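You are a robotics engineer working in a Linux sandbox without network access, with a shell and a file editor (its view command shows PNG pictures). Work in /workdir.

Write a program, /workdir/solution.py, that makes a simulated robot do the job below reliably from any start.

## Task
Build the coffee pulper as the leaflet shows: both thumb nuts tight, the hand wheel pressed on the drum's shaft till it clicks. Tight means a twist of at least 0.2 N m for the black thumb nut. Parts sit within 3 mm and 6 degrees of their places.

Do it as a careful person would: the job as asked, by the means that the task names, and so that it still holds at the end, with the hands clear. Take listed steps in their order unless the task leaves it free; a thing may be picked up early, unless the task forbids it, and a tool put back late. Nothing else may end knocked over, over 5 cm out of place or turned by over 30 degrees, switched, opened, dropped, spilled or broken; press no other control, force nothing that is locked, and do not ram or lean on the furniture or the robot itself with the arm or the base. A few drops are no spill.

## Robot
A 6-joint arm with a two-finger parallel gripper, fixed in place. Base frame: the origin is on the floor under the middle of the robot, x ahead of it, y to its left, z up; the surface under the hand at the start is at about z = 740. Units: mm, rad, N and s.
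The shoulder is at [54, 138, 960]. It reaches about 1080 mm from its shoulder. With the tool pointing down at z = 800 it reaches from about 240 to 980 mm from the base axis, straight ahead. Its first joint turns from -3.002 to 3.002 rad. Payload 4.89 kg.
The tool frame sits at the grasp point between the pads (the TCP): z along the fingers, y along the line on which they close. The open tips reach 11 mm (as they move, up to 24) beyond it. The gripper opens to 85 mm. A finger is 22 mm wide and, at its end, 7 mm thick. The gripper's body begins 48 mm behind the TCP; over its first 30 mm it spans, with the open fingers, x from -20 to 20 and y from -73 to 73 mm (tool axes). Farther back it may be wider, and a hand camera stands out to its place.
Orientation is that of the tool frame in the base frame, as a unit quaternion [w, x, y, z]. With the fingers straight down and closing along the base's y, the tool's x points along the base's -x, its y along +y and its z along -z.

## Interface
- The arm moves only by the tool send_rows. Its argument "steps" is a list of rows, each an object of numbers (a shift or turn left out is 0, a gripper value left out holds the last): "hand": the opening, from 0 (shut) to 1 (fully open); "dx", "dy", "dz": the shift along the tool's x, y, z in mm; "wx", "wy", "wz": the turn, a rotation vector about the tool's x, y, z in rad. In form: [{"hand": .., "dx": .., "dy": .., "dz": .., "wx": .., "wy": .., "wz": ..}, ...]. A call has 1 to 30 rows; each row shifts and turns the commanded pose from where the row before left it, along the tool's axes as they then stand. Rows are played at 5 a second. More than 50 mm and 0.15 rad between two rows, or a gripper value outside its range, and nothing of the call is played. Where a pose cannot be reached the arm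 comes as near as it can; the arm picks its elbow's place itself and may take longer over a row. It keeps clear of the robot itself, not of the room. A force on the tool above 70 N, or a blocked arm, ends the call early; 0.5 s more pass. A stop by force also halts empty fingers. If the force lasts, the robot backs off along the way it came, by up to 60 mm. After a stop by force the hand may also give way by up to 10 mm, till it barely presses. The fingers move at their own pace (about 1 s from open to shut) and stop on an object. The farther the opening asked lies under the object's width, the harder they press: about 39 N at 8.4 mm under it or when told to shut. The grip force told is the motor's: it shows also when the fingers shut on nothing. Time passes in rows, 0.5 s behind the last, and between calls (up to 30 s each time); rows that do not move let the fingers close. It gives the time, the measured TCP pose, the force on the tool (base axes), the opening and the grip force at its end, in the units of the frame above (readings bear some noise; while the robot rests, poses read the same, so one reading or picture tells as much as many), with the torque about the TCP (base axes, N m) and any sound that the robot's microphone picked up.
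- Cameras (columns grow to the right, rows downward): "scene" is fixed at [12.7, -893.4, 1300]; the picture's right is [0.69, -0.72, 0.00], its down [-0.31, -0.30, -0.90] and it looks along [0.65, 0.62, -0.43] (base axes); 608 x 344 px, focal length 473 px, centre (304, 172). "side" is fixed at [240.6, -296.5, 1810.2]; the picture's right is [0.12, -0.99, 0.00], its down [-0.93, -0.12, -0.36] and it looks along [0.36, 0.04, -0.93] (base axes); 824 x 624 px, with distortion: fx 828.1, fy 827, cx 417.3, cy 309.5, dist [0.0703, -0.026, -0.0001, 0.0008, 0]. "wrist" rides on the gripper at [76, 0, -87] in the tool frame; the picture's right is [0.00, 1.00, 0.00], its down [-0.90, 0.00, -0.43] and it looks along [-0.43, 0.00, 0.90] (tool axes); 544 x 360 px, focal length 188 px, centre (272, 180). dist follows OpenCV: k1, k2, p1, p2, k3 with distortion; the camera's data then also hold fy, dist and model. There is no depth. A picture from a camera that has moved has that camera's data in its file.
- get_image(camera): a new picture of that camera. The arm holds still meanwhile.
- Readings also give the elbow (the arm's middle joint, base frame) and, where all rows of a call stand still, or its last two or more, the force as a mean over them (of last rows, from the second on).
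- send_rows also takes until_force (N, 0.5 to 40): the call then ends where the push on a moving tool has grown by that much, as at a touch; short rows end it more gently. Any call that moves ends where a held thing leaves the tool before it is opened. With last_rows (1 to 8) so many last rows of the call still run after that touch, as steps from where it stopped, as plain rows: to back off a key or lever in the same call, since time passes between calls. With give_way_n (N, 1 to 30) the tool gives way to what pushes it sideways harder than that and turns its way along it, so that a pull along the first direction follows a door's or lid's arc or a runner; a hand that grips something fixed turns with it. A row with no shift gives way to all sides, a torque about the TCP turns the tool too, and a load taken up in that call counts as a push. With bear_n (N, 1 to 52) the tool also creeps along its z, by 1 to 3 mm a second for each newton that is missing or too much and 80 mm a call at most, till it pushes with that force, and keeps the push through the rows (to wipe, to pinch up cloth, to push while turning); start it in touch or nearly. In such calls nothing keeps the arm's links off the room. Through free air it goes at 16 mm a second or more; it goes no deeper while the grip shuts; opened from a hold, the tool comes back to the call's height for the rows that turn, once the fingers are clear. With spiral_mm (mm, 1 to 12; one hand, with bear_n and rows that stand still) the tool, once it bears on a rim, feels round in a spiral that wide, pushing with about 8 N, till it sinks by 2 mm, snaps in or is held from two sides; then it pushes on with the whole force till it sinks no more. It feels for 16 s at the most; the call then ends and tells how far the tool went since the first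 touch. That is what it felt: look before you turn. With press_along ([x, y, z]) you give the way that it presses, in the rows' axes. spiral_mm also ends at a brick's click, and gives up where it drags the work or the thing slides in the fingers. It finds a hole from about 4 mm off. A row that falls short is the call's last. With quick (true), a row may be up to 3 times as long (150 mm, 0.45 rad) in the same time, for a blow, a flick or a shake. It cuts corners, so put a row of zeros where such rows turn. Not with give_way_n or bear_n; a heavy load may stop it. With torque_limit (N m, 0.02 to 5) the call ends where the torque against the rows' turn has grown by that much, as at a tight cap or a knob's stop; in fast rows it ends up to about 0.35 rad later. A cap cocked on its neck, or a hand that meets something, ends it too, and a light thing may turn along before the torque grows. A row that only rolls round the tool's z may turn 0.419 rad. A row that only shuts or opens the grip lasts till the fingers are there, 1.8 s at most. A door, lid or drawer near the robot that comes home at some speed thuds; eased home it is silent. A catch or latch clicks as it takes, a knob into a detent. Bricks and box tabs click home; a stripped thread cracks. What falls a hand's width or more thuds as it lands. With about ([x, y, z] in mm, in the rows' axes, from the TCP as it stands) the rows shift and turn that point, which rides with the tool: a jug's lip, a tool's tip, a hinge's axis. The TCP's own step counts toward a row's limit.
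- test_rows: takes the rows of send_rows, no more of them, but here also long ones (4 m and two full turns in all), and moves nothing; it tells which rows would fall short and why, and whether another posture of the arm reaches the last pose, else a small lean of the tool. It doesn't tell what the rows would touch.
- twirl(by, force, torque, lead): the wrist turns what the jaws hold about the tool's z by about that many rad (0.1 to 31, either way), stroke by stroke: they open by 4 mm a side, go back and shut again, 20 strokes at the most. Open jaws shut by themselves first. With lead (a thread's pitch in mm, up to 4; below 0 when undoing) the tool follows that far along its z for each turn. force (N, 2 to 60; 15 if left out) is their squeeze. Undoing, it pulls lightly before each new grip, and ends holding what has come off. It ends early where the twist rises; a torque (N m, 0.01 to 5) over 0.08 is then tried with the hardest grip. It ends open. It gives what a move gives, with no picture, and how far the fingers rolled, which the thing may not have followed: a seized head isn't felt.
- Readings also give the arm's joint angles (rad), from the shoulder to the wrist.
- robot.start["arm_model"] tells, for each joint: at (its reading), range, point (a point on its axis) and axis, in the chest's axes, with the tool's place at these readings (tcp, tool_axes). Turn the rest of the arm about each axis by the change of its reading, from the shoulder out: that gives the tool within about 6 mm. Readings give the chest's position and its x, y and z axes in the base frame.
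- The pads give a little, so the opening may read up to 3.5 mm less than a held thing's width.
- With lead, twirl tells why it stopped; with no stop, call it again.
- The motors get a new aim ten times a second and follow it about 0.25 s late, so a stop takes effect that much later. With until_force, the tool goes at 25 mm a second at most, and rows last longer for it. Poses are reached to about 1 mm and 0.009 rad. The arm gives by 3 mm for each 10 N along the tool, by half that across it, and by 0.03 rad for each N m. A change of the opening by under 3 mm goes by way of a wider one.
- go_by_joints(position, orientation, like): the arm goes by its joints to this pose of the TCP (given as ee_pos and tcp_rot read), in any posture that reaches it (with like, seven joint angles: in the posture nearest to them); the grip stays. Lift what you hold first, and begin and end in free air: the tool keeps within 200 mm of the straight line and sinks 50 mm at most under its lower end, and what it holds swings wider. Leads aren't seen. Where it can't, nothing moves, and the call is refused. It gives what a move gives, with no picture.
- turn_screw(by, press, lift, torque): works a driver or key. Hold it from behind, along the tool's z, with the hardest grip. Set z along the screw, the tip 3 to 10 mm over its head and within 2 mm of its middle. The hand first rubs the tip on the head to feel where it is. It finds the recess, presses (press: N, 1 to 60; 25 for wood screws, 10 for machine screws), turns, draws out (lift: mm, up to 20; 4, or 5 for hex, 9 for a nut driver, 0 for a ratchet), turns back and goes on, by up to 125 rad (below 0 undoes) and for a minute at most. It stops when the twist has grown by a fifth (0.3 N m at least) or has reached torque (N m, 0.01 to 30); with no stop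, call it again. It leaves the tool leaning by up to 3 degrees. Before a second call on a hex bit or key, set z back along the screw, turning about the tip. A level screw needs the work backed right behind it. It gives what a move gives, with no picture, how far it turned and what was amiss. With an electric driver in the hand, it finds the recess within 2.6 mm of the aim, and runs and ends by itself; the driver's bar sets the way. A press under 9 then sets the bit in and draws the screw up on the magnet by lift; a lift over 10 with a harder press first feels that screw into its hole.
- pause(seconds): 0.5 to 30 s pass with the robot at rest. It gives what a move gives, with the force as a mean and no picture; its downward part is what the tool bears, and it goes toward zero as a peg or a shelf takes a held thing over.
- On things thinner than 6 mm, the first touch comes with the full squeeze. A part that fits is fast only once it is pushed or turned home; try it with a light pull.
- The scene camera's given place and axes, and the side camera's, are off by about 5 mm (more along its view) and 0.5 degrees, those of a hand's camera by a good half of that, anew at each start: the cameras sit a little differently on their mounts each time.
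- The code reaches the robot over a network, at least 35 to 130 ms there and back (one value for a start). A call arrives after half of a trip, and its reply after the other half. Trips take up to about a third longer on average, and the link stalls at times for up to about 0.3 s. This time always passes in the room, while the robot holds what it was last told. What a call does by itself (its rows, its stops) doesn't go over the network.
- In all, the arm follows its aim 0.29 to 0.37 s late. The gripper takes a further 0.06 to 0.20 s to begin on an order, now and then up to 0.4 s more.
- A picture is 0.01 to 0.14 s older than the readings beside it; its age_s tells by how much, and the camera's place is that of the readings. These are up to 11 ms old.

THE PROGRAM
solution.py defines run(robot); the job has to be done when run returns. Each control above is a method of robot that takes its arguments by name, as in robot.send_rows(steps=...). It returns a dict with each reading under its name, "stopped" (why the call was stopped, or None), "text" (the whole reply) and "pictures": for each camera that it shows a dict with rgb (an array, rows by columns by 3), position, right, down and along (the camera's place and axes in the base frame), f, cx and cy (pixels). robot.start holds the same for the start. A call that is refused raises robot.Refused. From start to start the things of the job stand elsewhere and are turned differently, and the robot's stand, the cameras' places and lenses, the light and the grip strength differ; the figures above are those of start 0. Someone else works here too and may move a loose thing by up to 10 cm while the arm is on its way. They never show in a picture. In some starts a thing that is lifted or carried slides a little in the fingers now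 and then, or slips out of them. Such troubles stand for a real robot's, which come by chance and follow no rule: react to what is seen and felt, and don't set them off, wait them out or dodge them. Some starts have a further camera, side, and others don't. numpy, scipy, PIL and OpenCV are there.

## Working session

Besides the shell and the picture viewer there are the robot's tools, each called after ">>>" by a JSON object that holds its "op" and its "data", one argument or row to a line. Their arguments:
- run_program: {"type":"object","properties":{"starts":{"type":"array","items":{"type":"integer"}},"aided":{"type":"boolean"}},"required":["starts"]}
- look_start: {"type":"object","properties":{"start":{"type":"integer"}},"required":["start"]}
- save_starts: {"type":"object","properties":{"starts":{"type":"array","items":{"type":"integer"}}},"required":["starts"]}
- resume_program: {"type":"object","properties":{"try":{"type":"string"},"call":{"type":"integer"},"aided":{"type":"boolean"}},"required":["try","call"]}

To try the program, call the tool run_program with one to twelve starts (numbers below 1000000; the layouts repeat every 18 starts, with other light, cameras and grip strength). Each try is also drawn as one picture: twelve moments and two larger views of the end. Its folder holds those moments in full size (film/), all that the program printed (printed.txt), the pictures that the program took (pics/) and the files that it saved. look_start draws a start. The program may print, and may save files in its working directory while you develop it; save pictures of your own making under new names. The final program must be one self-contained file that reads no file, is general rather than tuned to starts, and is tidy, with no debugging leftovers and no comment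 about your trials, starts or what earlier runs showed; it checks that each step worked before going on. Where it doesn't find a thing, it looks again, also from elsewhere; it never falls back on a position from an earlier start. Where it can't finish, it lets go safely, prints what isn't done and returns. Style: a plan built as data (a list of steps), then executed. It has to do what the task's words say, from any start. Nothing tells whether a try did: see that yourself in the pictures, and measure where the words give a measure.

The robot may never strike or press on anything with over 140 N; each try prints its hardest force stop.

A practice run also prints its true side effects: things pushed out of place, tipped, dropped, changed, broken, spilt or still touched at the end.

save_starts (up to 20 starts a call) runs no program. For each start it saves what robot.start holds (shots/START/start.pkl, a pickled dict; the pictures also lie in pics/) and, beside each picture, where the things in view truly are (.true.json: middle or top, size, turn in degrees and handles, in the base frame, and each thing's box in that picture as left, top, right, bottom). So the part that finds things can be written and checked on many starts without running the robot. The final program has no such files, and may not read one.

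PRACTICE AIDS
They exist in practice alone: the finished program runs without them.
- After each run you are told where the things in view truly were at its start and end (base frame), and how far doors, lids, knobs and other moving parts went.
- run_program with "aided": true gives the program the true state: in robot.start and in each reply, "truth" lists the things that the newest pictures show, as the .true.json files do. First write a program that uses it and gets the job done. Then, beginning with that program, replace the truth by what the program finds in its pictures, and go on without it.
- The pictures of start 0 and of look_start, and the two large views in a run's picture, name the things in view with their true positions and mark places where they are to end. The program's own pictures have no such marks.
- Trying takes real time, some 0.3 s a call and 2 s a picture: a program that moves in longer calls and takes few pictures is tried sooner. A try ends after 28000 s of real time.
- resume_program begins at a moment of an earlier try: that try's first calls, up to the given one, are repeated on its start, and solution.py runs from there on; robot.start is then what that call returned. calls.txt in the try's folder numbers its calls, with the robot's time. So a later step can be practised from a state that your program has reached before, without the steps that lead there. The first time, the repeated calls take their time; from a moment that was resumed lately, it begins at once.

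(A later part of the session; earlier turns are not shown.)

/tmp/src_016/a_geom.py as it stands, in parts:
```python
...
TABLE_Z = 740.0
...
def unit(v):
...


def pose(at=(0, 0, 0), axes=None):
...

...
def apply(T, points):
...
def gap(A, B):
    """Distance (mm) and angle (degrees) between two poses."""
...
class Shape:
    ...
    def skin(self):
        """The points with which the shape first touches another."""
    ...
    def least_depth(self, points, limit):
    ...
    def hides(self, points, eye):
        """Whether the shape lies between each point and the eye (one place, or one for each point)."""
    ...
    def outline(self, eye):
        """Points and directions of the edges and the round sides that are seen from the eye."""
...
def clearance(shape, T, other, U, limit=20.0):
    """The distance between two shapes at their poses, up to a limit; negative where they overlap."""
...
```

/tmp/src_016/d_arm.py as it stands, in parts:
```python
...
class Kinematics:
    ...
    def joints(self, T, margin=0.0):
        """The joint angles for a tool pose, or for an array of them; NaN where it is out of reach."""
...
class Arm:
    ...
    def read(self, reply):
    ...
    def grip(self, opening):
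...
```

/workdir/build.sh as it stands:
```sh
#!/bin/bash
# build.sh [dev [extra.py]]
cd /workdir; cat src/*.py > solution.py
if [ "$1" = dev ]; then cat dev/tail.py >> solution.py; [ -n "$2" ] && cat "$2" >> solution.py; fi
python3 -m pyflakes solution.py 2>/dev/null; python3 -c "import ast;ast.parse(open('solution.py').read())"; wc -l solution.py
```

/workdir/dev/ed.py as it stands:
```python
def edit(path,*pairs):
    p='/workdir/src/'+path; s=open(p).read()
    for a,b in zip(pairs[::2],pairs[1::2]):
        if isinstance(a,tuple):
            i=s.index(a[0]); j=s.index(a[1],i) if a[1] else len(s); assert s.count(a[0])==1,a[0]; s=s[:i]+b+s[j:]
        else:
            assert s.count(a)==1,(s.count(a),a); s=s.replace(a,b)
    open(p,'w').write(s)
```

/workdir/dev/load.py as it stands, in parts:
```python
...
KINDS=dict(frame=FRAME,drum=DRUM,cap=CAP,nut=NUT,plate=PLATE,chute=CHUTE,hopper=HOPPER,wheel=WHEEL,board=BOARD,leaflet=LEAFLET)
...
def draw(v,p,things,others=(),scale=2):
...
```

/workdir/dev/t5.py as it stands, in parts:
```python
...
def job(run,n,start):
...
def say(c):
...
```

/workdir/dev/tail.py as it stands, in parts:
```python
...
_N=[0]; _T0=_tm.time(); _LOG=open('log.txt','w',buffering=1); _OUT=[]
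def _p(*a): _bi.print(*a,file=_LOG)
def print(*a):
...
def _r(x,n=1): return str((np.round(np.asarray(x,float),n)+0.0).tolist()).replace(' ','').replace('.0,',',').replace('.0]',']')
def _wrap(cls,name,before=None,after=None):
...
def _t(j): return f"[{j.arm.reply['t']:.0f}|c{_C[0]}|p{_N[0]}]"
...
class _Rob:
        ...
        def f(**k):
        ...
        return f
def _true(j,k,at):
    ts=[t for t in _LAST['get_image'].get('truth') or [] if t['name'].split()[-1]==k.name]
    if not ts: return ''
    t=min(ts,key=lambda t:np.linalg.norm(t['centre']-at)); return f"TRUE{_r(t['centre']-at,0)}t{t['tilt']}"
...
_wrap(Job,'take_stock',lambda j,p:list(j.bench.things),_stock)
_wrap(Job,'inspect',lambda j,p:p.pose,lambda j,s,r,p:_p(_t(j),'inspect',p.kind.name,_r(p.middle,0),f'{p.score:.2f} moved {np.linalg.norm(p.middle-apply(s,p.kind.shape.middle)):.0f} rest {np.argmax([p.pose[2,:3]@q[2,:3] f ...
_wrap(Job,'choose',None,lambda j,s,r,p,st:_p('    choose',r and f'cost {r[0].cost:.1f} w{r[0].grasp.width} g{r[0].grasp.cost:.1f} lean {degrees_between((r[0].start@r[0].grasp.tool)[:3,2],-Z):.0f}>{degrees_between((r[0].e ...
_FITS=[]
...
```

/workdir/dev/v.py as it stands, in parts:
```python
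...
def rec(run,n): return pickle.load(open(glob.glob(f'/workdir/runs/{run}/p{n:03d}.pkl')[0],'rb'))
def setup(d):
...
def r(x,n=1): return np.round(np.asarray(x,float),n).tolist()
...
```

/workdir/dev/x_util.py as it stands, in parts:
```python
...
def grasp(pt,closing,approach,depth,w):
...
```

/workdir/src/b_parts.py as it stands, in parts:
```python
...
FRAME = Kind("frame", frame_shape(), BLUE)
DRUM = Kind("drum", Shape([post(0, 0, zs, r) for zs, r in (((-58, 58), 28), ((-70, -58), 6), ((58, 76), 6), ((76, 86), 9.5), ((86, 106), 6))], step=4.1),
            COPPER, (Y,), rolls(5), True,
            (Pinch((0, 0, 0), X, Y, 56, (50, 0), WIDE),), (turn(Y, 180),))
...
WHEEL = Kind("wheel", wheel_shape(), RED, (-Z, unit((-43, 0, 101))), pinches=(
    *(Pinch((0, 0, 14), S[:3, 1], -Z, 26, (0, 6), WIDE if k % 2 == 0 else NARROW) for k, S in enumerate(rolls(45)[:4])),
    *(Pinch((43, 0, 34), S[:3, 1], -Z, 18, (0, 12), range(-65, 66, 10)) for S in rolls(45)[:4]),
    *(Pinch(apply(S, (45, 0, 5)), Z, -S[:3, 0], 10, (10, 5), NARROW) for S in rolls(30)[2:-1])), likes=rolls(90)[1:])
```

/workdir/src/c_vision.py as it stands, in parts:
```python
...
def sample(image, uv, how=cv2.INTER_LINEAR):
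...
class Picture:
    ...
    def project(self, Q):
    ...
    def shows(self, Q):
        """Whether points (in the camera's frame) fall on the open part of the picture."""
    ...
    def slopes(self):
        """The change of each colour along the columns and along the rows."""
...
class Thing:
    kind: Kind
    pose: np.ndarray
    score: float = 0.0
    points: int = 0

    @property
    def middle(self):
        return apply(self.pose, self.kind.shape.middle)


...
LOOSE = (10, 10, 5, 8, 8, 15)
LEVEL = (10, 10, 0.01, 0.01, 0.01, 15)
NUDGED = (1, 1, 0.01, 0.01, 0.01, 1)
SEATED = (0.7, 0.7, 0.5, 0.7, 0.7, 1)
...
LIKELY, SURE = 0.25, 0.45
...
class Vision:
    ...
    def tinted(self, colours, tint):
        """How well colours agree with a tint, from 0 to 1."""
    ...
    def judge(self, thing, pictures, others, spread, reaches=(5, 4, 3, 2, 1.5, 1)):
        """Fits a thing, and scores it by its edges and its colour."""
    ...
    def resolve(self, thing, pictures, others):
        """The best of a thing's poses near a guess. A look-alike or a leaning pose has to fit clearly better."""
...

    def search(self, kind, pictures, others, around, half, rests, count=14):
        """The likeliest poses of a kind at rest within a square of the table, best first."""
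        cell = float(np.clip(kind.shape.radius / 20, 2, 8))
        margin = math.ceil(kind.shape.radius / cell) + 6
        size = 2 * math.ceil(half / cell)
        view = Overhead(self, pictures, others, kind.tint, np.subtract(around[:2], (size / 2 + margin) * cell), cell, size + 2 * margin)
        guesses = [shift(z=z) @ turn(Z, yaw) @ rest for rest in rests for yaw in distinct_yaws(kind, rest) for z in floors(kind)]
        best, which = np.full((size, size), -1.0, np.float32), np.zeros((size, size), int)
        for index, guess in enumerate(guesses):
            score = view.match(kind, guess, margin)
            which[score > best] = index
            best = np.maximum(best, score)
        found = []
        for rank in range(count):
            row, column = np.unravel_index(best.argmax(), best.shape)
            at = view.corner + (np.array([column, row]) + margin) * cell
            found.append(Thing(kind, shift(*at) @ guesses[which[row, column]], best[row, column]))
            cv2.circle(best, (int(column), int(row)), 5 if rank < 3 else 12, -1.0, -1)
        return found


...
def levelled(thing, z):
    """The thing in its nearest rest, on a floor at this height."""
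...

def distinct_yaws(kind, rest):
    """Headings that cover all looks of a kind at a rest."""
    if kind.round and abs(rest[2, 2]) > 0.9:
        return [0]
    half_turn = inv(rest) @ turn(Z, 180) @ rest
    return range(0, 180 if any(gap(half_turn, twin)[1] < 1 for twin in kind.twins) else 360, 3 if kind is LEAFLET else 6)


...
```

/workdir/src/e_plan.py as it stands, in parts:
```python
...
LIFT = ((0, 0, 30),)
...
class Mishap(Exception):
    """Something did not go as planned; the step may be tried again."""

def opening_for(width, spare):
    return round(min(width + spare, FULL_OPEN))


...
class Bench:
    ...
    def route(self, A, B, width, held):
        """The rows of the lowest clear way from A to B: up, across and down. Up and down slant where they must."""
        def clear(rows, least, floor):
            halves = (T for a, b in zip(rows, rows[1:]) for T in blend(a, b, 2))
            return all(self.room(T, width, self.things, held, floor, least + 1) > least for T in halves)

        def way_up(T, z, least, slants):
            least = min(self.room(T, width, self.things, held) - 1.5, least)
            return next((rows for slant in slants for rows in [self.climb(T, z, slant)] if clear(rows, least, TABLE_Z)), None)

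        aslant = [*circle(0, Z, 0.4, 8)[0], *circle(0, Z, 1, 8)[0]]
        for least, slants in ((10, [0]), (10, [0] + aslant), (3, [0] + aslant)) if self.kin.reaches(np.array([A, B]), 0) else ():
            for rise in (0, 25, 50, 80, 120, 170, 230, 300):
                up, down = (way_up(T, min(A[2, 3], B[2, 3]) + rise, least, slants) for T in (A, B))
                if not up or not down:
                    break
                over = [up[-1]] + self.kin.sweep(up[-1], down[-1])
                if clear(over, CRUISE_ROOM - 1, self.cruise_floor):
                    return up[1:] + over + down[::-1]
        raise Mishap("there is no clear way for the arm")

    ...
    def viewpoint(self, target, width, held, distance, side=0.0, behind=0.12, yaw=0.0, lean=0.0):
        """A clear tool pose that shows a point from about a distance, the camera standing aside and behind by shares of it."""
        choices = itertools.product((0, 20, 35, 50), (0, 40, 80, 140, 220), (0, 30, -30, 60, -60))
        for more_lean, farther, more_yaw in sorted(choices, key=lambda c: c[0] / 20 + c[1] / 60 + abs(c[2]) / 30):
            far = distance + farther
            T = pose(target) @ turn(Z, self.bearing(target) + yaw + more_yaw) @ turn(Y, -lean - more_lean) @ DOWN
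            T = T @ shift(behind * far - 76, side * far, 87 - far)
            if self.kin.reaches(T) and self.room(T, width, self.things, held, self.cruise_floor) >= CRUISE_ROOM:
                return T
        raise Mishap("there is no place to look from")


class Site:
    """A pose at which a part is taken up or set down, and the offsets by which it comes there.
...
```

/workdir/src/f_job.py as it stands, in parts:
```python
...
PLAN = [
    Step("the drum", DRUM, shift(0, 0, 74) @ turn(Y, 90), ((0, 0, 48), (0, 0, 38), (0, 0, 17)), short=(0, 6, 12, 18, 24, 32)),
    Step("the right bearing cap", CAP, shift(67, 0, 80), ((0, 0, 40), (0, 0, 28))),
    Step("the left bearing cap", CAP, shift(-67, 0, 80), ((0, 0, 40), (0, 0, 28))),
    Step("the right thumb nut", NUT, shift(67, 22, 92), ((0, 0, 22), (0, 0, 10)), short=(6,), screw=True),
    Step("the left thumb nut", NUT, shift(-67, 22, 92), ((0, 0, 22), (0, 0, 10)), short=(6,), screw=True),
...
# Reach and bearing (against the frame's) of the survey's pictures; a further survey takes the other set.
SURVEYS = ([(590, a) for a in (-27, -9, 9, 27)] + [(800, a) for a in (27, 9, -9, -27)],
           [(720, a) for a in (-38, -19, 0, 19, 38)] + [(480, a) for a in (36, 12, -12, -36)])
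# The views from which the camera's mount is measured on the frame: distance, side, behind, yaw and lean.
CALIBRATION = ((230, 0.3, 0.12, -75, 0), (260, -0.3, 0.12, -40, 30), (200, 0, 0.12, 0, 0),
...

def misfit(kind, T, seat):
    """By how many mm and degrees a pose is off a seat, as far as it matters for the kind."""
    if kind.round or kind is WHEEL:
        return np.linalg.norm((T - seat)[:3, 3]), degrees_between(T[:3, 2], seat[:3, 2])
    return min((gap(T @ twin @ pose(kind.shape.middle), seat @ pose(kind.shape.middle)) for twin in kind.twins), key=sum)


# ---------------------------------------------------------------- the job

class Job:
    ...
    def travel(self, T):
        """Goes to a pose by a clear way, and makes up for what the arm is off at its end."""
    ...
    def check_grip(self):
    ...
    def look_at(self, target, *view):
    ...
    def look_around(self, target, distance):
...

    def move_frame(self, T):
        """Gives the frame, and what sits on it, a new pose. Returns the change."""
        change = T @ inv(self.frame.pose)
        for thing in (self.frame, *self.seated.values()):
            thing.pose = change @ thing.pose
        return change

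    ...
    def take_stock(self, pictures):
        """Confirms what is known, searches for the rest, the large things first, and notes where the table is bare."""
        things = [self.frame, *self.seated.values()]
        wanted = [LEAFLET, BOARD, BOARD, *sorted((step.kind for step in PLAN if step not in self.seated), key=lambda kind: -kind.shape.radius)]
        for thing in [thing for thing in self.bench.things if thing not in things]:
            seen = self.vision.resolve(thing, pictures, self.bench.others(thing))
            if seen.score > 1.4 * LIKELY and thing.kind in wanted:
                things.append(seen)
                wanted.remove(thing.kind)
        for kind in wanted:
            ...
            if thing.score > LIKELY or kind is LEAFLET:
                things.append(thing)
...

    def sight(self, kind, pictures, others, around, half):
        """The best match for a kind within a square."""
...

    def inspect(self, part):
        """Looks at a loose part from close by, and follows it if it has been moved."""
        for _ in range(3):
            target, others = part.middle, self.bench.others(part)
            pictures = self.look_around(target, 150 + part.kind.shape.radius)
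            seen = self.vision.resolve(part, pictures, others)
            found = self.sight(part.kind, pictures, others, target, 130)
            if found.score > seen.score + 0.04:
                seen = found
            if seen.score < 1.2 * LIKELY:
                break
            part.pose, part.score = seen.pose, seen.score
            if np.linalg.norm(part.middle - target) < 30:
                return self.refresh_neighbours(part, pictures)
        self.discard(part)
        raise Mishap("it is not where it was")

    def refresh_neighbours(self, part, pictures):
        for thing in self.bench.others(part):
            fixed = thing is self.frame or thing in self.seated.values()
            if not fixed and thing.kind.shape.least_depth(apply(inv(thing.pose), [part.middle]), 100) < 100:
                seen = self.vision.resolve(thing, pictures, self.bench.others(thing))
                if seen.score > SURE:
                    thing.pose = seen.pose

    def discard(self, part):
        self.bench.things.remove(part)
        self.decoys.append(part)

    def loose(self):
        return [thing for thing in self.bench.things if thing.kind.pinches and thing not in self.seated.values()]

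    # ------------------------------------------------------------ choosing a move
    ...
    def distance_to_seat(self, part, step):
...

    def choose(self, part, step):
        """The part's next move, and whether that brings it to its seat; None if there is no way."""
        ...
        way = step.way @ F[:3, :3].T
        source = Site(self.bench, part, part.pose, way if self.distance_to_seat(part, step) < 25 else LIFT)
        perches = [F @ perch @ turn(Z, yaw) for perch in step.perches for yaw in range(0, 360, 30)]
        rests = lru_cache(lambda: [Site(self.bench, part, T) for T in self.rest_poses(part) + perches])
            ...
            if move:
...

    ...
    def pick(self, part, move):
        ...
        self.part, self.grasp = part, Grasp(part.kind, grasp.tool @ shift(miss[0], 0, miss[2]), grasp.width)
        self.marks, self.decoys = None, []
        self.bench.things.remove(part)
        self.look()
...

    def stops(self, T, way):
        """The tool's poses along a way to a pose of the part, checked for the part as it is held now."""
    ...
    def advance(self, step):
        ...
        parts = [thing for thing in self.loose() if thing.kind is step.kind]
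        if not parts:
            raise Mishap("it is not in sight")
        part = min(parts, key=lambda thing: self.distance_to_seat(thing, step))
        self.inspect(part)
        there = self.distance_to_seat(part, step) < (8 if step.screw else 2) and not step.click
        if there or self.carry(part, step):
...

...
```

```bash
cd /workdir && cp -r src /tmp/src_017 && cat > /tmp/e1.py <<'EOF'
exec(open('/workdir/dev/ed.py').read())
edit('c_vision.py',
'''LEVEL = (10, 10, 0.01, 0.01, 0.01, 15)
''','''FREE = (10, 10, 10, 15, 15, 15)
LEVEL = (10, 10, 0.01, 0.01, 0.01, 15)
''',
'''    def search(self, kind''','''    def locate_tumbled(self, kind, pictures, others, around, half):
        """The best match for a kind in any pose near a point."""
        space = Space(self, kind, pictures, others, around, half)
        fits = [self.judge(Thing(kind, T), pictures, others, FREE) for T in space.search()]
        best = max(fits, key=lambda t: t.score)
        fits += [self.judge(Thing(kind, best.pose @ like), pictures, others, FREE) for like in (np.eye(4), *kind.likes)]
        return max(fits, key=lambda t: t.score)

    def search(self, kind''')
open('/workdir/src/c_vision.py','a').write('''

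class Space:
    """The room above a square of the table, in small cubes: which pictures see each, and whether it has a kind's tint."""
    CELL, HEIGHT = 5.0, 240.0

    def __init__(self, vision, kind, pictures, known, around, half):
        self.kind, self.random = kind, np.random.default_rng(0)
        self.corner = np.array([around[0] - half, around[1] - half, TABLE_Z - self.CELL / 2])
        self.size = (np.array([2 * half, 2 * half, self.HEIGHT]) / self.CELL).astype(int)
        self.cubes = self.corner + self.CELL * np.indices(self.size).reshape(3, -1).T
        self.sights = unit([way for way in itertools.product((-1, 0, 1), repeat=3) if any(way)])
        self.outlines = np.array([self.random.choice(np.hstack(kind.shape.outline(kind.shape.middle + 250 * way)), 40)
                                  for way in self.sights], np.float32)
        solid = np.ones(self.size, bool)
        solid[1:-1, 1:-1, 1:-1] = False
        solid = solid.ravel()
        self.views, tint, count = [], 0, 0
        for picture in pictures:
            camera = picture.camera @ vision.mount
            Q = apply(inv(camera), self.cubes)
            seen = picture.shows(Q) & ~solid
            for thing in known:
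                shape, eye, points = thing.kind.shape, apply(inv(thing.pose), camera[:3, 3]), apply(inv(thing.pose), self.cubes)
                near = seen & (np.linalg.norm(np.cross(unit(points - eye), shape.middle - eye), axis=1) < shape.radius)
                for some in np.array_split(np.flatnonzero(near), 20):
                    seen[some] = ~shape.hides(points[some], eye) if len(some) else False
            u, v = np.clip(picture.project(Q).round(), 0, picture.size - 1).astype(int).T
            tint = tint + seen * np.log(vision.tinted(picture.colours, kind.tint)[v, u] + 0.05)
            count = count + seen
            xx, yy, xy = ((picture.slopes[i] * picture.slopes[k]).sum(2) for i, k in ((0, 0), (1, 1), (0, 1)))
            self.views.append((picture, camera, seen, np.dstack([yy - xx, -2 * xy]) / (xx + yy + 60)[..., None]))
        self.tint = np.exp(tint / np.maximum(count, 1)) * count / (count + 0.7)

    def index(self, points):
        return np.ravel_multi_index(tuple(np.moveaxis(((points - self.corner) / self.CELL).round().astype(int), -1, 0)), self.size, "clip")

    def score(self, R, at, blur):
        """How well the kind would fit, turned by each R and with its middle at each point."""
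        middle = self.kind.shape.middle
        total, count = 0, 0
        for picture, camera, seen, edges in self.views:
            lines = self.outlines[(np.einsum("ni,nij->nj", camera[:3, 3] - at, R) @ self.sights.T).argmax(1)]
            points = (lines[..., :3] - middle) @ R.transpose(0, 2, 1) + at[:, None]
            Q, along = apply(inv(camera), points), lines[..., 3:] @ (R.transpose(0, 2, 1) @ camera[:3, :3])
            du, dv = np.moveaxis(unit(along[..., :2] - Q[..., :2] / Q[..., 2:] * along[..., 2:]), -1, 0)
            cosine, sine = cv2.split(sample(cv2.GaussianBlur(edges, (0, 0), blur), picture.project(Q)))
            shown = seen[self.index(points)]
            total, count = total + (shown * (cosine * (du * du - dv * dv) + sine * 2 * du * dv)).sum(1), count + shown.sum(1)
        core = self.tint[self.index((self.kind.shape.core - middle) @ R.transpose(0, 2, 1) + at[:, None])]
        return total / (count + 40) * math.hypot(1, blur / 1.5) + core.mean(1)

    def search(self, count=20000):
        """The likeliest poses: random ones are sifted and improved by ever smaller random steps."""
        shape, random = self.kind.shape, self.random
        R = Rotation.random(count, random).as_matrix()
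        at = random.choice(self.cubes, count, p=self.tint ** 3 / (self.tint ** 3).sum())
        at -= (R @ (random.choice(shape.core, count) - shape.middle)[..., None])[..., 0]
        for keep, blur, step in ((600, 5, 0.25), (500, 5, 0.2), (400, 4, 0.15), (300, 4, 0.15), (200, 3, 0.1), (150, 3, 0.1), (100, 2, 0.06), (80, 2, 0.04)):
            best = np.argsort(-self.score(R, at, blur))[:keep]
            steps = step * random.normal(size=(keep, 12, 6)) * random.uniform(size=(keep, 12, 1)) * (np.arange(12) > 0)[:, None]
            R = Rotation.from_rotvec(steps[..., :3].reshape(-1, 3) * 1.5).as_matrix() @ np.repeat(R[best], 12, 0)
            at = (at[best, None] + steps[..., 3:] * shape.radius * 0.6).reshape(-1, 3)
            scores = self.score(R, at, blur).reshape(keep, 12)
            best = (12 * np.arange(keep) + scores.argmax(1))[np.argsort(-scores.max(1))]
            R, at = R[best], at[best]
        found = []
        for T in (pose(p, axes) @ pose(-shape.middle) for p, axes in zip(at, R)):
            if all(np.less((8, 20), misfit(self.kind, T, U)).any() for U in found):
                found.append(T)
        return found[:10]
''')
s=open('/workdir/src/f_job.py').read()
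i=s.index('def misfit'); j=s.index('# ---------------------------------------------------------------- the job')
m=s[i:j]; s=s[:i].rstrip()+'\n\n\n'+s[j:]; open('/workdir/src/f_job.py','w').write(s)
m=m.replace('''    """By how many mm and degrees a pose is off a seat, as far as it matters for the kind."""''','''    """By how many mm and degrees a pose is off another, as far as it matters for the kind."""''').replace('seat','U')
edit('c_vision.py','def distinct_yaws',m+'def distinct_yaws')
EOF
python /tmp/e1.py && cat > dev/f1.py <<'EOF'
exec(open('/workdir/dev/v.py').read())
import re
def test(run,ns,kind,hide=None,half=110,want=None):
    ds=[rec(run,n) for n in ns]; v,_,things,g=setup(ds[-1]); pics=[setup(d)[1] for d in ds]
    tr=[t for d in ds for t in d['truth'] if t['name'].split()[-1]==kind.name]
    tr=min(tr,key=lambda t:np.linalg.norm(t['centre']-want)); c=np.array(tr['centre'],float)
    me=min((t for t in things if t.kind is kind),key=lambda t:np.linalg.norm(t.middle-c))
    others=[t for t in things if t is not me]
    t0=time.time(); f=v.locate_tumbled(kind,pics,others,c+(30,-20,0),half)
    ref=v.judge(me,pics,others,LOOSE)
    print(run,ns[0],kind.name,f'{f.score:.2f}/{ref.score:.2f} n{f.points}',r(f.middle-c),r(misfit(kind,f.pose,me.pose)),f'{time.time()-t0:.1f}s',flush=True)
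    return v,pics,others,f
if __name__=='__main__':
  for run in sys.argv[1].split(','):
    L=open(f'/workdir/runs/{run}/log.txt').read()
    for st,m in zip(PLAN,re.finditer(r'\|p(\d+)\]  sits True',L)):
        n=int(m.group(1)); v,_,things,g=setup(rec(run,n)); F=[t for t in things if t.kind is FRAME][0]
        test(run,[n-2,n-1,n],st.kind,want=apply(F.pose@st.seat,st.kind.shape.middle))
EOF
OMP_NUM_THREADS=1 python dev/f1.py 017_start10 > o1.txt 2>&1 & OMP_NUM_THREADS=1 python dev/f1.py 017_start2; wait; cat o1.txt
```

```text
017_start2 22 drum 0.47/0.47 n380 [0.1, 0.8, 0.9] [1.8, 0.4] 3.7s
017_start2 32 cap 0.58/0.58 n357 [0.2, 0.6, 0.9] [1.0, 1.8] 3.0s
017_start2 42 cap 0.63/0.63 n348 [-0.5, 0.9, 0.3] [0.8, 5.7] 2.5s
017_start2 52 nut 0.59/0.60 n220 [0.2, -0.4, 0.1] [1.2, 2.4] 2.2s
017_start2 62 nut 0.56/0.55 n220 [-0.5, 0.5, 0.2] [1.3, 2.7] 2.4s
017_start2 72 plate 0.68/0.74 n389 [-4.0, 1.9, 1.3] [5.3, 179.9] 2.7s
017_start2 82 chute 0.62/0.73 n138 [-3.7, 0.8, -14.8] [14.2, 171.1] 3.3s
017_start2 92 hopper 0.59/0.59 n1569 [-0.2, 0.2, 1.0] [1.0, 0.1] 4.7s
017_start2 102 wheel 0.53/0.56 n700 [-0.4, 0.3, 0.8] [1.3, 0.4] 3.9s
017_start10 22 drum 0.47/0.53 n330 [34.0, 10.4, 1.2] [1.1, 179.8] 3.3s
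017_start10 32 cap 0.61/0.61 n392 [-0.5, -0.6, 0.4] [1.0, 0.9] 2.8s
017_start10 42 cap 0.65/0.65 n301 [-1.0, -0.8, -0.4] [1.2, 4.5] 3.1s
017_start10 52 nut 0.60/0.60 n215 [-0.8, -0.0, 1.0] [1.3, 1.6] 2.3s
017_start10 62 nut 0.58/0.54 n218 [-0.6, -1.2, 0.4] [0.8, 1.8] 2.0s
017_start10 72 plate 0.61/0.71 n430 [-13.4, -2.8, 0.8] [12.9, 3.1] 3.2s
017_start10 82 chute 0.59/0.74 n211 [3.0, -3.7, -16.6] [16.1, 170.3] 2.5s
017_start10 92 hopper 0.54/0.62 n1467 [0.7, -0.2, 1.4] [1.8, 0.8] 4.2s
017_start10 102 wheel 0.55/0.58 n724 [0.0, -0.3, 0.7] [0.6, 0.2] 3.8s
```

```bash
cd /workdir && cat > /tmp/e2.py <<'EOF'
exec(open('/workdir/dev/ed.py').read())
edit('c_vision.py',
('''        """The best match for a kind in any pose near a point."""''','''    def search(self, kind, pictures'''),
'''        """The best match for a kind in any pose near a point. A pose that runs into other things counts for less."""
        def judged(T):
            found = self.judge(Thing(kind, T), pictures, others, FREE)
            room = min(apply(found.pose, kind.shape.corners)[:, 2].min() - TABLE_Z,
                       *(clearance(kind.shape, found.pose, other.kind.shape, other.pose) for other in others))
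            found.score -= 0.04 * max(-room - 1.5, room - 3, 0)
            return found

        fits = [judged(T) for T in Space(self, kind, pictures, others, around, half).search()]
        for guess in sorted(fits, key=lambda t: -t.score)[:3]:
            fits += [judged(guess.pose @ like) for like in (np.eye(4), *kind.likes)]
        best = max(fits, key=lambda t: t.score)
        fits += [judged(best.pose @ pose(step * axis)) for axis in np.eye(3) for step in (-12, -5, 5, 12)]
        return max(fits, key=lambda t: t.score)

''',
'''    points: int = 0
''','''    points: int = 0
    tumbled: bool = False
''')
edit('f_job.py',
('''SURVEYS = (''','''# The views'''),
'''SURVEYS = ([(450, a) for a in (25, -25)] + [(590, a) for a in (-27, -9, 9, 27)] + [(800, a) for a in (27, 9, -9, -27)],
           [(720, a) for a in (-38, -19, 0, 19, 38)] + [(480, a) for a in (36, 12, -12, -36)])
''',
'''    def move_frame(self, T):''','''    def look_from_all_sides(self, target):
        pictures = []
        for yaw in (0, -55, -110, -160, 55, 110, 160):
            with contextlib.suppress(NoWay):
                pictures.append(self.look_at(target, 200, 0, 0.65, yaw, -12))
        return pictures

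    def move_frame(self, T):''',
'''            seen = self.vision.resolve(thing, pictures, self.bench.others(thing))
            if seen.score > 1.4 * LIKELY and''','''            seen = thing if thing.tumbled else self.vision.resolve(thing, pictures, self.bench.others(thing))
            if seen.score > 1.4 * LIKELY and''',
('''    def inspect(self, part):''','''    def refresh_neighbours'''),
'''    def inspect(self, part):
        """Looks at a loose part from close by. It follows it if it has been moved, and looks from all sides if it is unclear."""
        others, pictures = self.bench.others(part), []
        for _ in range(0 if part.tumbled else 3):
            target = part.middle
            pictures = self.look_around(target, 150 + part.kind.shape.radius)
            seen = self.match(part, pictures, others)
            if seen.score < 1.2 * LIKELY:
                break
            part.pose, part.score = seen.pose, seen.score
            if np.linalg.norm(part.middle - target) < 30:
                if seen.score > SURE:
                    return self.refresh_neighbours(part, pictures)
                break
        pictures += self.look_from_all_sides(part.middle)
        seen = self.match(part, pictures, others)
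        tumbled = self.vision.locate_tumbled(part.kind, pictures, others, part.middle, 110 + part.kind.shape.radius)
        part.tumbled = tumbled.score > seen.score + 0.05 or part.tumbled and gap(seen.pose, levelled(seen, seen.pose[2, 3]).pose)[1] > 5
        seen = max(seen, tumbled, key=lambda thing: thing.score) if part.tumbled else seen
        if seen.score < 1.4 * LIKELY:
            self.discard(part)
            raise Mishap("it is not where it was")
        part.pose, part.score = seen.pose, seen.score
        self.refresh_neighbours(part, pictures)

    def match(self, part, pictures, others):
        """A part as the pictures show it at its place, or at rest nearby if that is clearly better."""
        seen = self.vision.resolve(part, pictures, others)
        found = self.sight(part.kind, pictures, others, part.middle, 130)
        return found if found.score > seen.score + 0.04 else seen

''',
'''    def choose(self, part, step):''','''    def way_out(self, part):
        """The offset by which a tumbled part comes free: as nearly straight up as its neighbours allow."""
        def merit(offset):
            rooms = [min(clearance(part.kind.shape, pose(share * offset) @ part.pose, other.kind.shape, other.pose, 10)
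                         for other in self.bench.others(part)) for share in (0.12, 0.25, 0.4, 0.6, 0.8, 1)]
            return np.minimum(rooms, 0.5).sum() + 0.1 * rooms[-1] + offset[2] / 20

        ways = unit(list(itertools.product((0, -1, 1), (0, -1, 1), (0.15, 1, 3)))) @ self.frame.pose[:3, :3].T
        return [max(40 * ways, key=merit)]

    def choose(self, part, step):''',
'''        source = Site(self.bench, part, part.pose, way if self.distance_to_seat(part, step) < 25 else LIFT)
''','''        source = Site(self.bench, part, part.pose, self.way_out(part) if part.tumbled else way if self.distance_to_seat(part, step) < 25 else LIFT)
''',
'''        self.marks, self.decoys = None, []
''','''        self.marks, self.decoys, part.tumbled = None, [], False
''',
'''        if not parts:
            raise Mishap("it is not in sight")
        part = min(parts, key=lambda thing: self.distance_to_seat(thing, step))
''','''        if not parts:
            parts = [Thing(step.kind, self.frame.pose @ pose(FRAME.shape.middle - step.kind.shape.middle), tumbled=True)]
            self.bench.things += parts
        part = min(parts, key=lambda thing: self.distance_to_seat(thing, step))
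''')
edit('e_plan.py','''def opening_for''','''class NoWay(Mishap):
    """The arm has not moved, as it found no way."""


def opening_for''','raise Mishap("there is no clear way','raise NoWay("there is no clear way','raise Mishap("there is no place','raise NoWay("there is no place')
EOF
python /tmp/e2.py; OMP_NUM_THREADS=1 python dev/f1.py 017_start10 > o1.txt 2>&1 & OMP_NUM_THREADS=1 python dev/f1.py 017_start2; wait; cat o1.txt
cat > /tmp/x.py <<'EOF'
exec(open('/workdir/dev/f1.py').read().split("if __name__")[0])
exec(open('/workdir/dev/t5.py').read())
v,pics,others,f=test('017_start4',[122,123,124],WHEEL,want=np.array([387,717,794]))
cv2.imwrite('o.png',np.hstack([draw(v,p,[f],others,1) for p in pics])[...,::-1])
j=job('017_start4',124,4); w=[t for t in j.bench.things if t.kind is WHEEL][0]; w.pose=f.pose; w.tumbled=True
print(r(j.way_out(w)@j.frame.pose[:3,:3])); t0=time.time(); say(j.choose(w,PLAN[-1])); print(time.time()-t0, r(j.arm.kin.low,2), r(j.arm.kin.high,2))
for yaw in (0, -55, -110, -160, 55, 110, 160):
    T=j.bench.viewpoint(w.middle,20,None,200,0,0.65,yaw,-12); print(yaw,r(apply(T,(76,0,-87))-w.middle,0),r(j.arm.kin.joints(T),1))
EOF
OMP_NUM_THREADS=1 python /tmp/x.py
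```

```text
017_start2 22 drum 0.47/0.47 n378 [0.4, 0.6, 0.7] [1.8, 0.5] 4.0s
017_start2 32 cap 0.43/0.58 n357 [0.2, 0.6, 0.9] [1.0, 1.8] 2.9s
017_start2 42 cap 0.46/0.63 n349 [-0.5, 0.9, 0.3] [0.8, 5.7] 3.0s
017_start2 52 nut 0.49/0.60 n218 [0.3, -0.4, 0.1] [1.1, 2.2] 3.6s
017_start2 62 nut 0.45/0.55 n217 [-0.5, 0.4, 0.1] [1.4, 2.9] 3.8s
017_start2 72 plate 0.55/0.74 n389 [-4.0, 1.9, 1.3] [5.3, 179.9] 4.6s
017_start2 82 chute 0.73/0.73 n225 [-0.2, 1.0, 0.8] [1.9, 0.9] 3.5s
017_start2 92 hopper 0.56/0.59 n1569 [-0.2, 0.2, 1.0] [1.0, 0.1] 6.6s
017_start2 102 wheel 0.33/0.56 n672 [-16.0, -39.8, 1.2] [8.6, 179.5] 4.9s
017_start10 22 drum 0.54/0.53 n344 [0.1, -0.4, 1.0] [0.7, 0.1] 3.5s
017_start10 32 cap 0.45/0.61 n389 [-0.5, -0.6, 0.3] [1.0, 0.9] 4.0s
017_start10 42 cap 0.47/0.65 n304 [-0.6, -0.7, -0.4] [1.0, 0.8] 3.5s
017_start10 52 nut 0.48/0.60 n220 [-0.6, -0.3, 0.9] [1.0, 0.7] 3.6s
017_start10 62 nut 0.47/0.54 n221 [-0.4, -1.3, 0.3] [1.2, 3.1] 3.6s
017_start10 72 plate 0.64/0.71 n445 [-1.4, 1.0, 1.0] [2.0, 179.8] 4.5s
017_start10 82 chute 0.74/0.74 n346 [-0.4, -0.8, 0.7] [1.8, 0.9] 4.0s
017_start10 92 hopper 0.61/0.62 n1475 [-0.1, -0.5, 1.4] [1.6, 0.4] 6.3s
017_start10 102 wheel 0.36/0.58 n722 [0.1, -0.6, 0.9] [0.6, 0.2] 5.0s
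017_start4 122 wheel 0.52/0.01 n570 [1.1, 0.1, 0.0] [71.4, 70.1] 4.4s
[[39.6, -0.0, 5.9]]
cost 3.9 w18 g1.4 lean 31>55 False [336.7, 602.3, 902.0] [-0.0, 0.0, 1.0]
2.596269130706787 [-2.97, -1.66, 0.03, -1.15, 0.15, -3.05] [2.97, 1.95, 2.86, 4.76, 2.99, 3.05]
0 [-43.0, -93.0, 267.0] [1.0, 0.8, 0.9, 1.5, 1.6, -0.2]
-55 [-101.0, -19.0, 267.0] [1.0, 0.8, 1.0, 1.6, 1.4, 0.8]
-110 [-61.0, 60.0, 223.0] [0.9, 0.8, 1.1, 1.9, 1.4, 1.7]
-160 [7.0, 85.0, 223.0] [1.0, 0.8, 1.2, 2.1, 1.5, 2.6]
55 [43.0, -74.0, 223.0] [1.0, 0.8, 1.0, 1.7, 1.8, -1.1]
110 [85.0, -7.0, 223.0] [1.0, 0.8, 1.1, 2.0, 1.8, -2.1]
160 [22.0, 83.0, 223.0] [1.0, 0.8, 1.2, 2.1, 1.5, 2.8]
```

View /workdir/o.png

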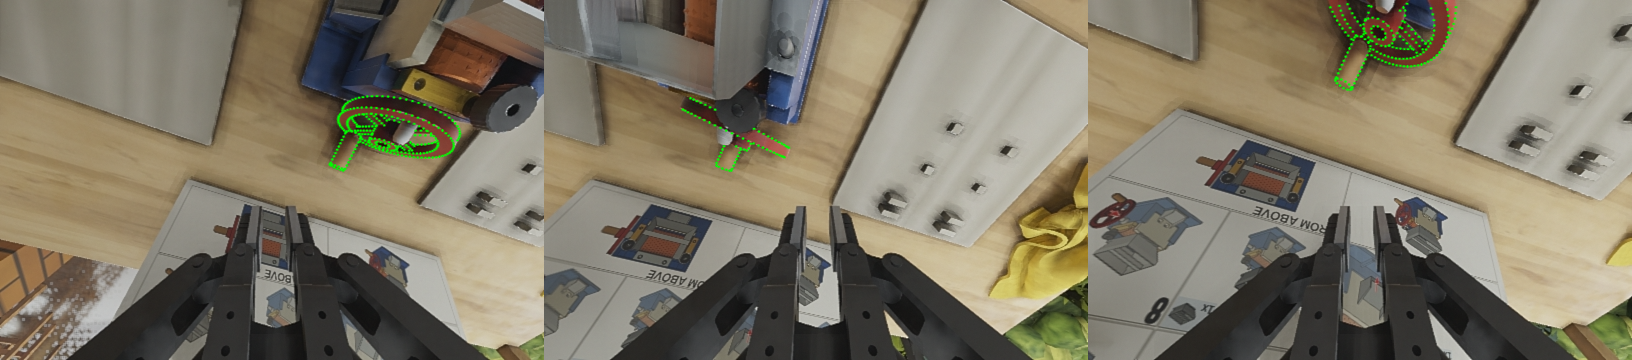

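```bash
cd /workdir && cat > /tmp/e3.py <<'EOF'
exec(open('/workdir/dev/ed.py').read())
edit('c_vision.py',
('''            room = min(apply(found.pose, kind.shape.corners)''','''            return found

        fits = [judged'''),
'''            skin = apply(found.pose, kind.shape.skin)
            room = min(skin[:, 2].min() - TABLE_Z, *(other.kind.shape.least_depth(apply(inv(other.pose), skin), 0) for other in others))
            found.score -= 0.04 * max(-room - 2, 0)
''')
EOF
python /tmp/e3.py
cat > dev/drop.py <<'EOF'

# ---- dev only: let each part go once near the frame, to practise the recovery
MOVES_PER_STEP=7
_DROPPED=set(); _fit_in=Job.fit_in
def _drop(self,T,way,step):
    if step in _DROPPED or step.name in _SKIP: return _fit_in(self,T,way,step)
    _DROPPED.add(step)
    rng=np.random.default_rng(int(abs(self.frame.pose[0,3])//20)+PLAN.index(step)*101+_SEED)
    for _ in range(20):
        off=np.array([*rng.normal(0,22,2),rng.uniform(0,25)])
        U=pose(off)@self.stops(T,way)[0]
        if self.bench.room(U,self.grasp.width+10,self.bench.things,self.grasp)>5: break
    self.travel(U); _p(_t(self),'DROP',step.name,_r(off@self.frame.pose[:3,:3],0))
    self.arm.grip(self.grasp.width+12); self.robot.pause(seconds=1); self.arm.grip(0); self.check_grip()
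    self.arm.width=0; self.check_grip()
Job.fit_in=_drop
_do=Job.do
def _do2(self,step):
    ok=_do(self,step); _p('RESULT',step.name,ok); return ok or step.kind is not DRUM
Job.do=_do2
_SKIP=('the left thumb nut',); _SEED=0
EOF
python - <<'EOF'
s=open('/workdir/dev/tail.py').read()
s=s.replace('''def _true(j,k,at):
    ts=[t for t in _LAST['get_image'].get('truth') or [] if''','''def _true(j,k,at):
    ts=[t for t in _LAST.get('get_image',{}).get('truth') or [] if''')
s=s.replace("_wrap(Job,'choose'","_wrap(Vision,'locate_tumbled',None,lambda v,s,r,k,pics,*a:_p(f'    p{_N[0]} tumbled? {k.name} {r.score:.2f} n{r.points} pics {len(pics)}',_r(r.middle,0),_true(None,k,r.middle)))\n_wrap(Job,'choose'")
s=s.replace('''for q in p.kind.rests):.0f}',_true''','''for q in p.kind.rests):.0f}'+' TUMBLED'*p.tumbled,_true''')
open('/workdir/dev/tail.py','w').write(s)
EOF
sed -i 's/p14\\\]/p16\\]/' dev/lg.sh; ./build.sh dev dev/drop.py
```

```text
1800 solution.py
```

>>> {"op": "run_program", "data": {
  "starts": [3,9,12,14],
  "aided": true
}}

```text
start 3: the program ran to its end; ended at 190 s after 95 calls; force stops 0; side effects: none; picture: runs/018_start3/film.png
truly, at the start (base frame, mm): pulper frame middle [315.0, 614.0, 799.0], turned -115.0 degrees; copper drum middle [145.0, 782.0, 777.0], turned -136.0 degrees; breast plate middle [203.0, 848.0, 785.0], turned -46.0 degrees; bean chute middle [78.0, 712.0, 769.0], turned -46.0 degrees; bearing cap middle [382.0, 478.0, 746.0], turned -124.0 degrees; bearing cap middle [440.0, 303.0, 746.0], turned -125.0 degrees; cherry hopper middle [538.0, 534.0, 778.0], turned -142.0 degrees; black thumb nut middle [699.0, 523.0, 752.0], turned -67.0 degrees; black thumb nut middle [749.0, 474.0, 752.0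], turned -175.0 degrees; hand wheel middle [462.0, 392.0, 775.0], turned -45.0 degrees; right coffee pulper parts board middle [548.0, 400.0, 744.0], turned -45.0 degrees
truly, at the end (base frame, mm): pulper frame middle [315.0, 614.0, 799.0], turned -115.0 degrees; copper drum middle [325.0, 593.0, 834.0], turned 93.0 degrees; breast plate middle [203.0, 848.0, 785.0], turned -46.0 degrees; bean chute middle [78.0, 712.0, 769.0], turned -46.0 degrees; bearing cap middle [382.0, 478.0, 746.0], turned -124.0 degrees; bearing cap middle [440.0, 303.0, 746.0], turned -125.0 degrees; cherry hopper middle [538.0, 534.0, 778.0], turned -142.0 degrees; black thumb nut middle [699.0, 523.0, 752.0], turned -67.0 degrees; black thumb nut middle [749.0, 474.0, 752.0], turned -175.0 degrees; hand wheel middle [462.0, 392.0, 775.0], turned -45.0 degrees; left coffee pulper parts board middle [134.0, 781.0, 753.0], turned -46.0 degrees; coffee pulper leaflet middle [562.0, 783.0, 873.0], turned -43.0 degrees; right coffee pulper parts board middle [548.0, 400.0, 744.0], turned -45.0 degrees
c71 drum: it has slipped out of the fingers
,q[2,:3]) for q in p.kind.rests):.0f}'+' TUMBLED'*p.tumbled,_true(j,p.kind,p.middle)))
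                                                                                                                                                                                                                                                                                                                                     ~~~~~~~~~~^~~~~~~~~~
TypeError: can't multiply sequence by non-int of type 'numpy.bool'
 218s

start 9: the program ran to its end; ended at 316 s after 139 calls; force stops 0; side effects: none; picture: runs/018_start9/film.png
truly, at the start (base frame, mm): pulper frame middle [668.0, -270.0, 799.0], turned -74.0 degrees; copper drum middle [631.0, -33.0, 777.0], turned 180.0 degrees; breast plate middle [718.0, -27.0, 785.0], turned -90.0 degrees; bean chute middle [534.0, -37.0, 769.0], turned -90.0 degrees; bearing cap middle [445.0, -516.0, 746.0], turned -52.0 degrees; bearing cap middle [378.0, -375.0, 746.0], turned -69.0 degrees; cherry hopper middle [686.0, -501.0, 778.0], turned -90.0 degrees; black thumb nut middle [514.0, -381.0, 752.0], turned -174.0 degrees; black thumb nut middle [746.0, -408.0, 752.0], turned 162.0 degrees; hand wheel middle [554.0, -500.0, 775.0], turned -90.0 degrees; left coffee pulper parts board middle [622.0, -27.0, 753.0], turned -90.0 degrees
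truly, at the end (base frame, mm): pulper frame middle [668.0, -270.0, 799.0], turned -74.0 degrees; copper drum middle [646.0, -302.0, 833.0], turned -52.0 degrees; breast plate middle [718.0, -27.0, 785.0], turned -90.0 degrees; bean chute middle [534.0, -37.0, 769.0], turned -90.0 degrees; bearing cap middle [445.0, -516.0, 746.0], turned -52.0 degrees; bearing cap middle [378.0, -375.0, 746.0], turned -69.0 degrees; cherry hopper middle [686.0, -501.0, 778.0], turned -90.0 degrees; black thumb nut middle [514.0, -381.0, 752.0], turned -174.0 degrees; black thumb nut middle [746.0, -408.0, 752.0], turned 162.0 degrees; hand wheel middle [554.0, -500.0, 775.0], turned -90.0 degrees; coffee pulper leaflet middle [899.0, -255.0, 873.0], turned -91.0 degrees; left coffee pulper parts board middle [622.0, -27.0, 753.0], turned -90.0 degrees; right coffee pulper parts board middle [620.0, -555.0, 744.0], turned -90.0 degrees
c72 drum: it has slipped out of the fingers
c95 drum: it is not where it was
,q[2,:3]) for q in p.kind.rests):.0f}'+' TUMBLED'*p.tumbled,_true(j,p.kind,p.middle)))
                                                                                                                                                                                                                                                                                                                                     ~~~~~~~~~~^~~~~~~~~~
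TypeError: can't multiply sequence by non-int of type 'numpy.bool'
 311s

start 12: the program ran to its end; ended at 174 s after 77 calls; force stops 0; side effects: none; picture: runs/018_start12/film.png
truly, at the start (base frame, mm): pulper frame middle [352.0, 458.0, 799.0], turned -139.0 degrees; copper drum middle [262.0, 770.0, 777.0], turned -139.0 degrees; breast plate middle [324.0, 832.0, 785.0], turned -49.0 degrees; bean chute middle [192.0, 703.0, 769.0], turned -49.0 degrees; bearing cap middle [787.0, 479.0, 746.0], turned 34.0 degrees; bearing cap middle [624.0, 306.0, 755.0], turned -60.0 degrees; cherry hopper middle [628.0, 485.0, 778.0], turned -45.0 degrees; black thumb nut middle [646.0, 371.0, 761.0], turned -39.0 degrees; black thumb nut middle [695.0, 351.0, 761.0], turned -67.0 degrees; hand wheel middle [476.0, 584.0, 766.0], turned 105.0 degrees; right coffee pulper parts board middle [619.0, 400.0, 744.0], turned -45.0 degrees
truly, at the end (base frame, mm): pulper frame middle [352.0, 458.0, 799.0], turned -139.0 degrees; copper drum middle [342.0, 450.0, 837.0], turned 114.0 degrees; breast plate middle [324.0, 832.0, 785.0], turned -49.0 degrees; bean chute middle [192.0, 703.0, 769.0], turned -49.0 degrees; bearing cap middle [787.0, 479.0, 746.0], turned 34.0 degrees; bearing cap middle [624.0, 306.0, 755.0], turned -60.0 degrees; cherry hopper middle [628.0, 485.0, 778.0], turned -45.0 degrees; black thumb nut middle [646.0, 371.0, 761.0], turned -39.0 degrees; black thumb nut middle [695.0, 351.0, 761.0], turned -67.0 degrees; hand wheel middle [476.0, 584.0, 766.0], turned 105.0 degrees; left coffee pulper parts board middle [252.0, 768.0, 753.0], turned -49.0 degrees; right coffee pulper parts board middle [619.0,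 400.0, 744.0], turned -45.0 degrees; coffee pulper leaflet middle [623.0, 792.0, 873.0], turned -46.0 degrees
c55 drum: it has slipped out of the fingers
,q[2,:3]) for q in p.kind.rests):.0f}'+' TUMBLED'*p.tumbled,_true(j,p.kind,p.middle)))
                                                                                                                                                                                                                                                                                                                                     ~~~~~~~~~~^~~~~~~~~~
TypeError: can't multiply sequence by non-int of type 'numpy.bool'
 197s

start 14: the program ran to its end; ended at 229 s after 115 calls; force stops 0; side effects: pulper drum is still touched; picture: runs/018_start14/film.png
truly, at the start (base frame, mm): pulper frame middle [581.0, -142.0, 799.0], turned 105.0 degrees; copper drum middle [683.0, 136.0, 777.0], turned 175.0 degrees; breast plate middle [771.0, 134.0, 785.0], turned -95.0 degrees; bean chute middle [587.0, 140.0, 769.0], turned -95.0 degrees; bearing cap middle [492.0, -416.0, 746.0], turned -94.0 degrees; bearing cap middle [762.0, -222.0, 746.0], turned 121.0 degrees; cherry hopper middle [736.0, -351.0, 778.0], turned -90.0 degrees; black thumb nut middle [554.0, -358.0, 761.0], turned 175.0 degrees; black thumb nut middle [761.0, -503.0, 761.0], turned 14.0 degrees; hand wheel middle [761.0, -58.0, 766.0], turned 88.0 degrees
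truly, at the end (base frame, mm): pulper frame middle [581.0, -142.0, 799.0], turned 105.0 degrees; copper drum middle [567.0, -144.0, 839.0], turned -138.0 degrees; breast plate middle [771.0, 134.0, 785.0], turned -95.0 degrees; bean chute middle [587.0, 140.0, 769.0], turned -95.0 degrees; bearing cap middle [492.0, -416.0, 746.0], turned -94.0 degrees; bearing cap middle [762.0, -222.0, 746.0], turned 121.0 degrees; cherry hopper middle [736.0, -351.0, 778.0], turned -90.0 degrees; black thumb nut middle [554.0, -358.0, 761.0], turned 175.0 degrees; black thumb nut middle [761.0, -503.0, 761.0], turned 14.0 degrees; hand wheel middle [761.0, -58.0, 766.0], turned 88.0 degrees; right coffee pulper parts board middle [670.0, -405.0, 744.0], turned -90.0 degrees; coffee pulper leaflet middle [930.0, -161.0, 873.0], turned -90.0 degrees; left coffee pulper parts board middle [676.0, 142.0, 753.0], turned -95.0 degrees
c85 drum: it has slipped out of the fingers
,q[2,:3]) for q in p.kind.rests):.0f}'+' TUMBLED'*p.tumbled,_true(j,p.kind,p.middle)))
                                                                                                                                                                                                                                                                                                                                     ~~~~~~~~~~^~~~~~~~~~
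TypeError: can't multiply sequence by non-int of type 'numpy.bool'
 252s
```

```bash
cd /workdir; sed -i "s/' TUMBLED'\*p.tumbled/' TUMBLED'*bool(p.tumbled)/" dev/tail.py; for d in runs/018*; do echo == $d; grep -v -E "^  +(File|[a-z_~^]+[ .(=]|~)|^Trace|stock" $d/log.txt | cut -c1-170; done; ls runs/018_start9 | grep pkl | tail -1
```

```text
== runs/018_start12
[96|c38|p19] inspect drum [262,770,776] 0.53 moved 0 rest 0 tilt 0 TRUE[0,0,1]t90
[122|c51|p21] DROP the drum [-11,-49,14]
## the drum: it has slipped out of the fingers
    p31 tumbled? drum 0.53 n938 pics 10 [342,450,838] TRUE[0,0,-1]t97
    try: _run(_Rob(robot))
TypeError: can't multiply sequence by non-int of type 'numpy.bool'

== runs/018_start14
[130|c66|p19] inspect drum [684,137,776] 0.50 moved 0 rest 0 tilt 0 TRUE[-1,-1,1]t90
[164|c81|p21] DROP the drum [-25,7,13]
## the drum: it has slipped out of the fingers
    p31 tumbled? drum 0.35 n991 pics 10 [572,-144,843] TRUE[-5,0,-4]t103
    try: _run(_Rob(robot))
TypeError: can't multiply sequence by non-int of type 'numpy.bool'

== runs/018_start3
[110|c52|p19] inspect drum [145,782,776] 0.57 moved 0 rest 0 tilt 0 TRUE[0,0,1]t90
[138|c67|p21] DROP the drum [-7,-18,2]
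   ! send_rows c70 142.2 stopped in row 2: the held thing left the tool   [-3,-1,4] 0.0
## the drum: it has slipped out of the fingers
    p31 tumbled? drum 0.61 n916 pics 10 [325,593,835] TRUE[0,0,-1]t100
    try: _run(_Rob(robot))
TypeError: can't multiply sequence by non-int of type 'numpy.bool'

== runs/018_start9
[122|c58|p19] inspect drum [631,-33,776] 0.53 moved 0 rest 0 tilt 0 TRUE[0,0,1]t90
[148|c68|p21] DROP the drum [26,-8,6]
## the drum: it has slipped out of the fingers
    p31 tumbled? drum 0.26 n1118 pics 10 [698,-290,830] TRUE[-52,-12,3]t61
## the drum: it is not where it was
    p47 tumbled? drum 0.59 n696 pics 7 [646,-302,834] TRUE[0,0,-1]t61
    try: _run(_Rob(robot))
TypeError: can't multiply sequence by non-int of type 'numpy.bool'

p047.pkl
```

```bash
cd /workdir && cat > dev/f2.py <<'EOF'
exec(open('/workdir/dev/v.py').read())
def one(run,last,count,kind,draw_=True):
    ds=[rec(run,n) for n in range(last-count+1,last+1)]; v,_,things,g=setup(ds[-1]); pics=[setup(d)[1] for d in ds]
    me=[t for t in things if t.kind is kind][0]; others=[t for t in things if t is not me]
    tr=min((t for d in ds for t in d['truth'] if t['name'].split()[-1]==kind.name),key=lambda t:np.linalg.norm(t['centre']-me.middle))
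    t0=time.time(); f=v.locate_tumbled(kind,pics,others,me.middle,110+kind.shape.radius)
    print(run,last,kind.name,f'{f.score:.2f} n{f.points}',r(f.middle-tr['centre']),f'{time.time()-t0:.1f}s',flush=True)
    if draw_:
        ims=[draw(v,p,[f],others,1) for p in pics[-6:]]; cv2.imwrite('/workdir/o.png',np.vstack([np.hstack(ims[:3]),np.hstack(ims[3:6])])[...,::-1])
    return v,pics,others,f,tr,me
if __name__=='__main__' and sys.argv[0].endswith('f2.py'): one(sys.argv[1],int(sys.argv[2]),int(sys.argv[3]),KINDS[sys.argv[4]])
EOF
OMP_NUM_THREADS=1 python dev/f2.py 018_start14 31 10 drum; cp o.png o8.png;  OMP_NUM_THREADS=1 python dev/f2.py 018_start9 31 10 drum
```

```text
018_start14 31 drum 0.35 n991 [6.2, 0.2, 4.2] 16.8s
018_start9 31 drum 0.26 n1118 [37.0, 2.9, 2.6] 22.7s
```

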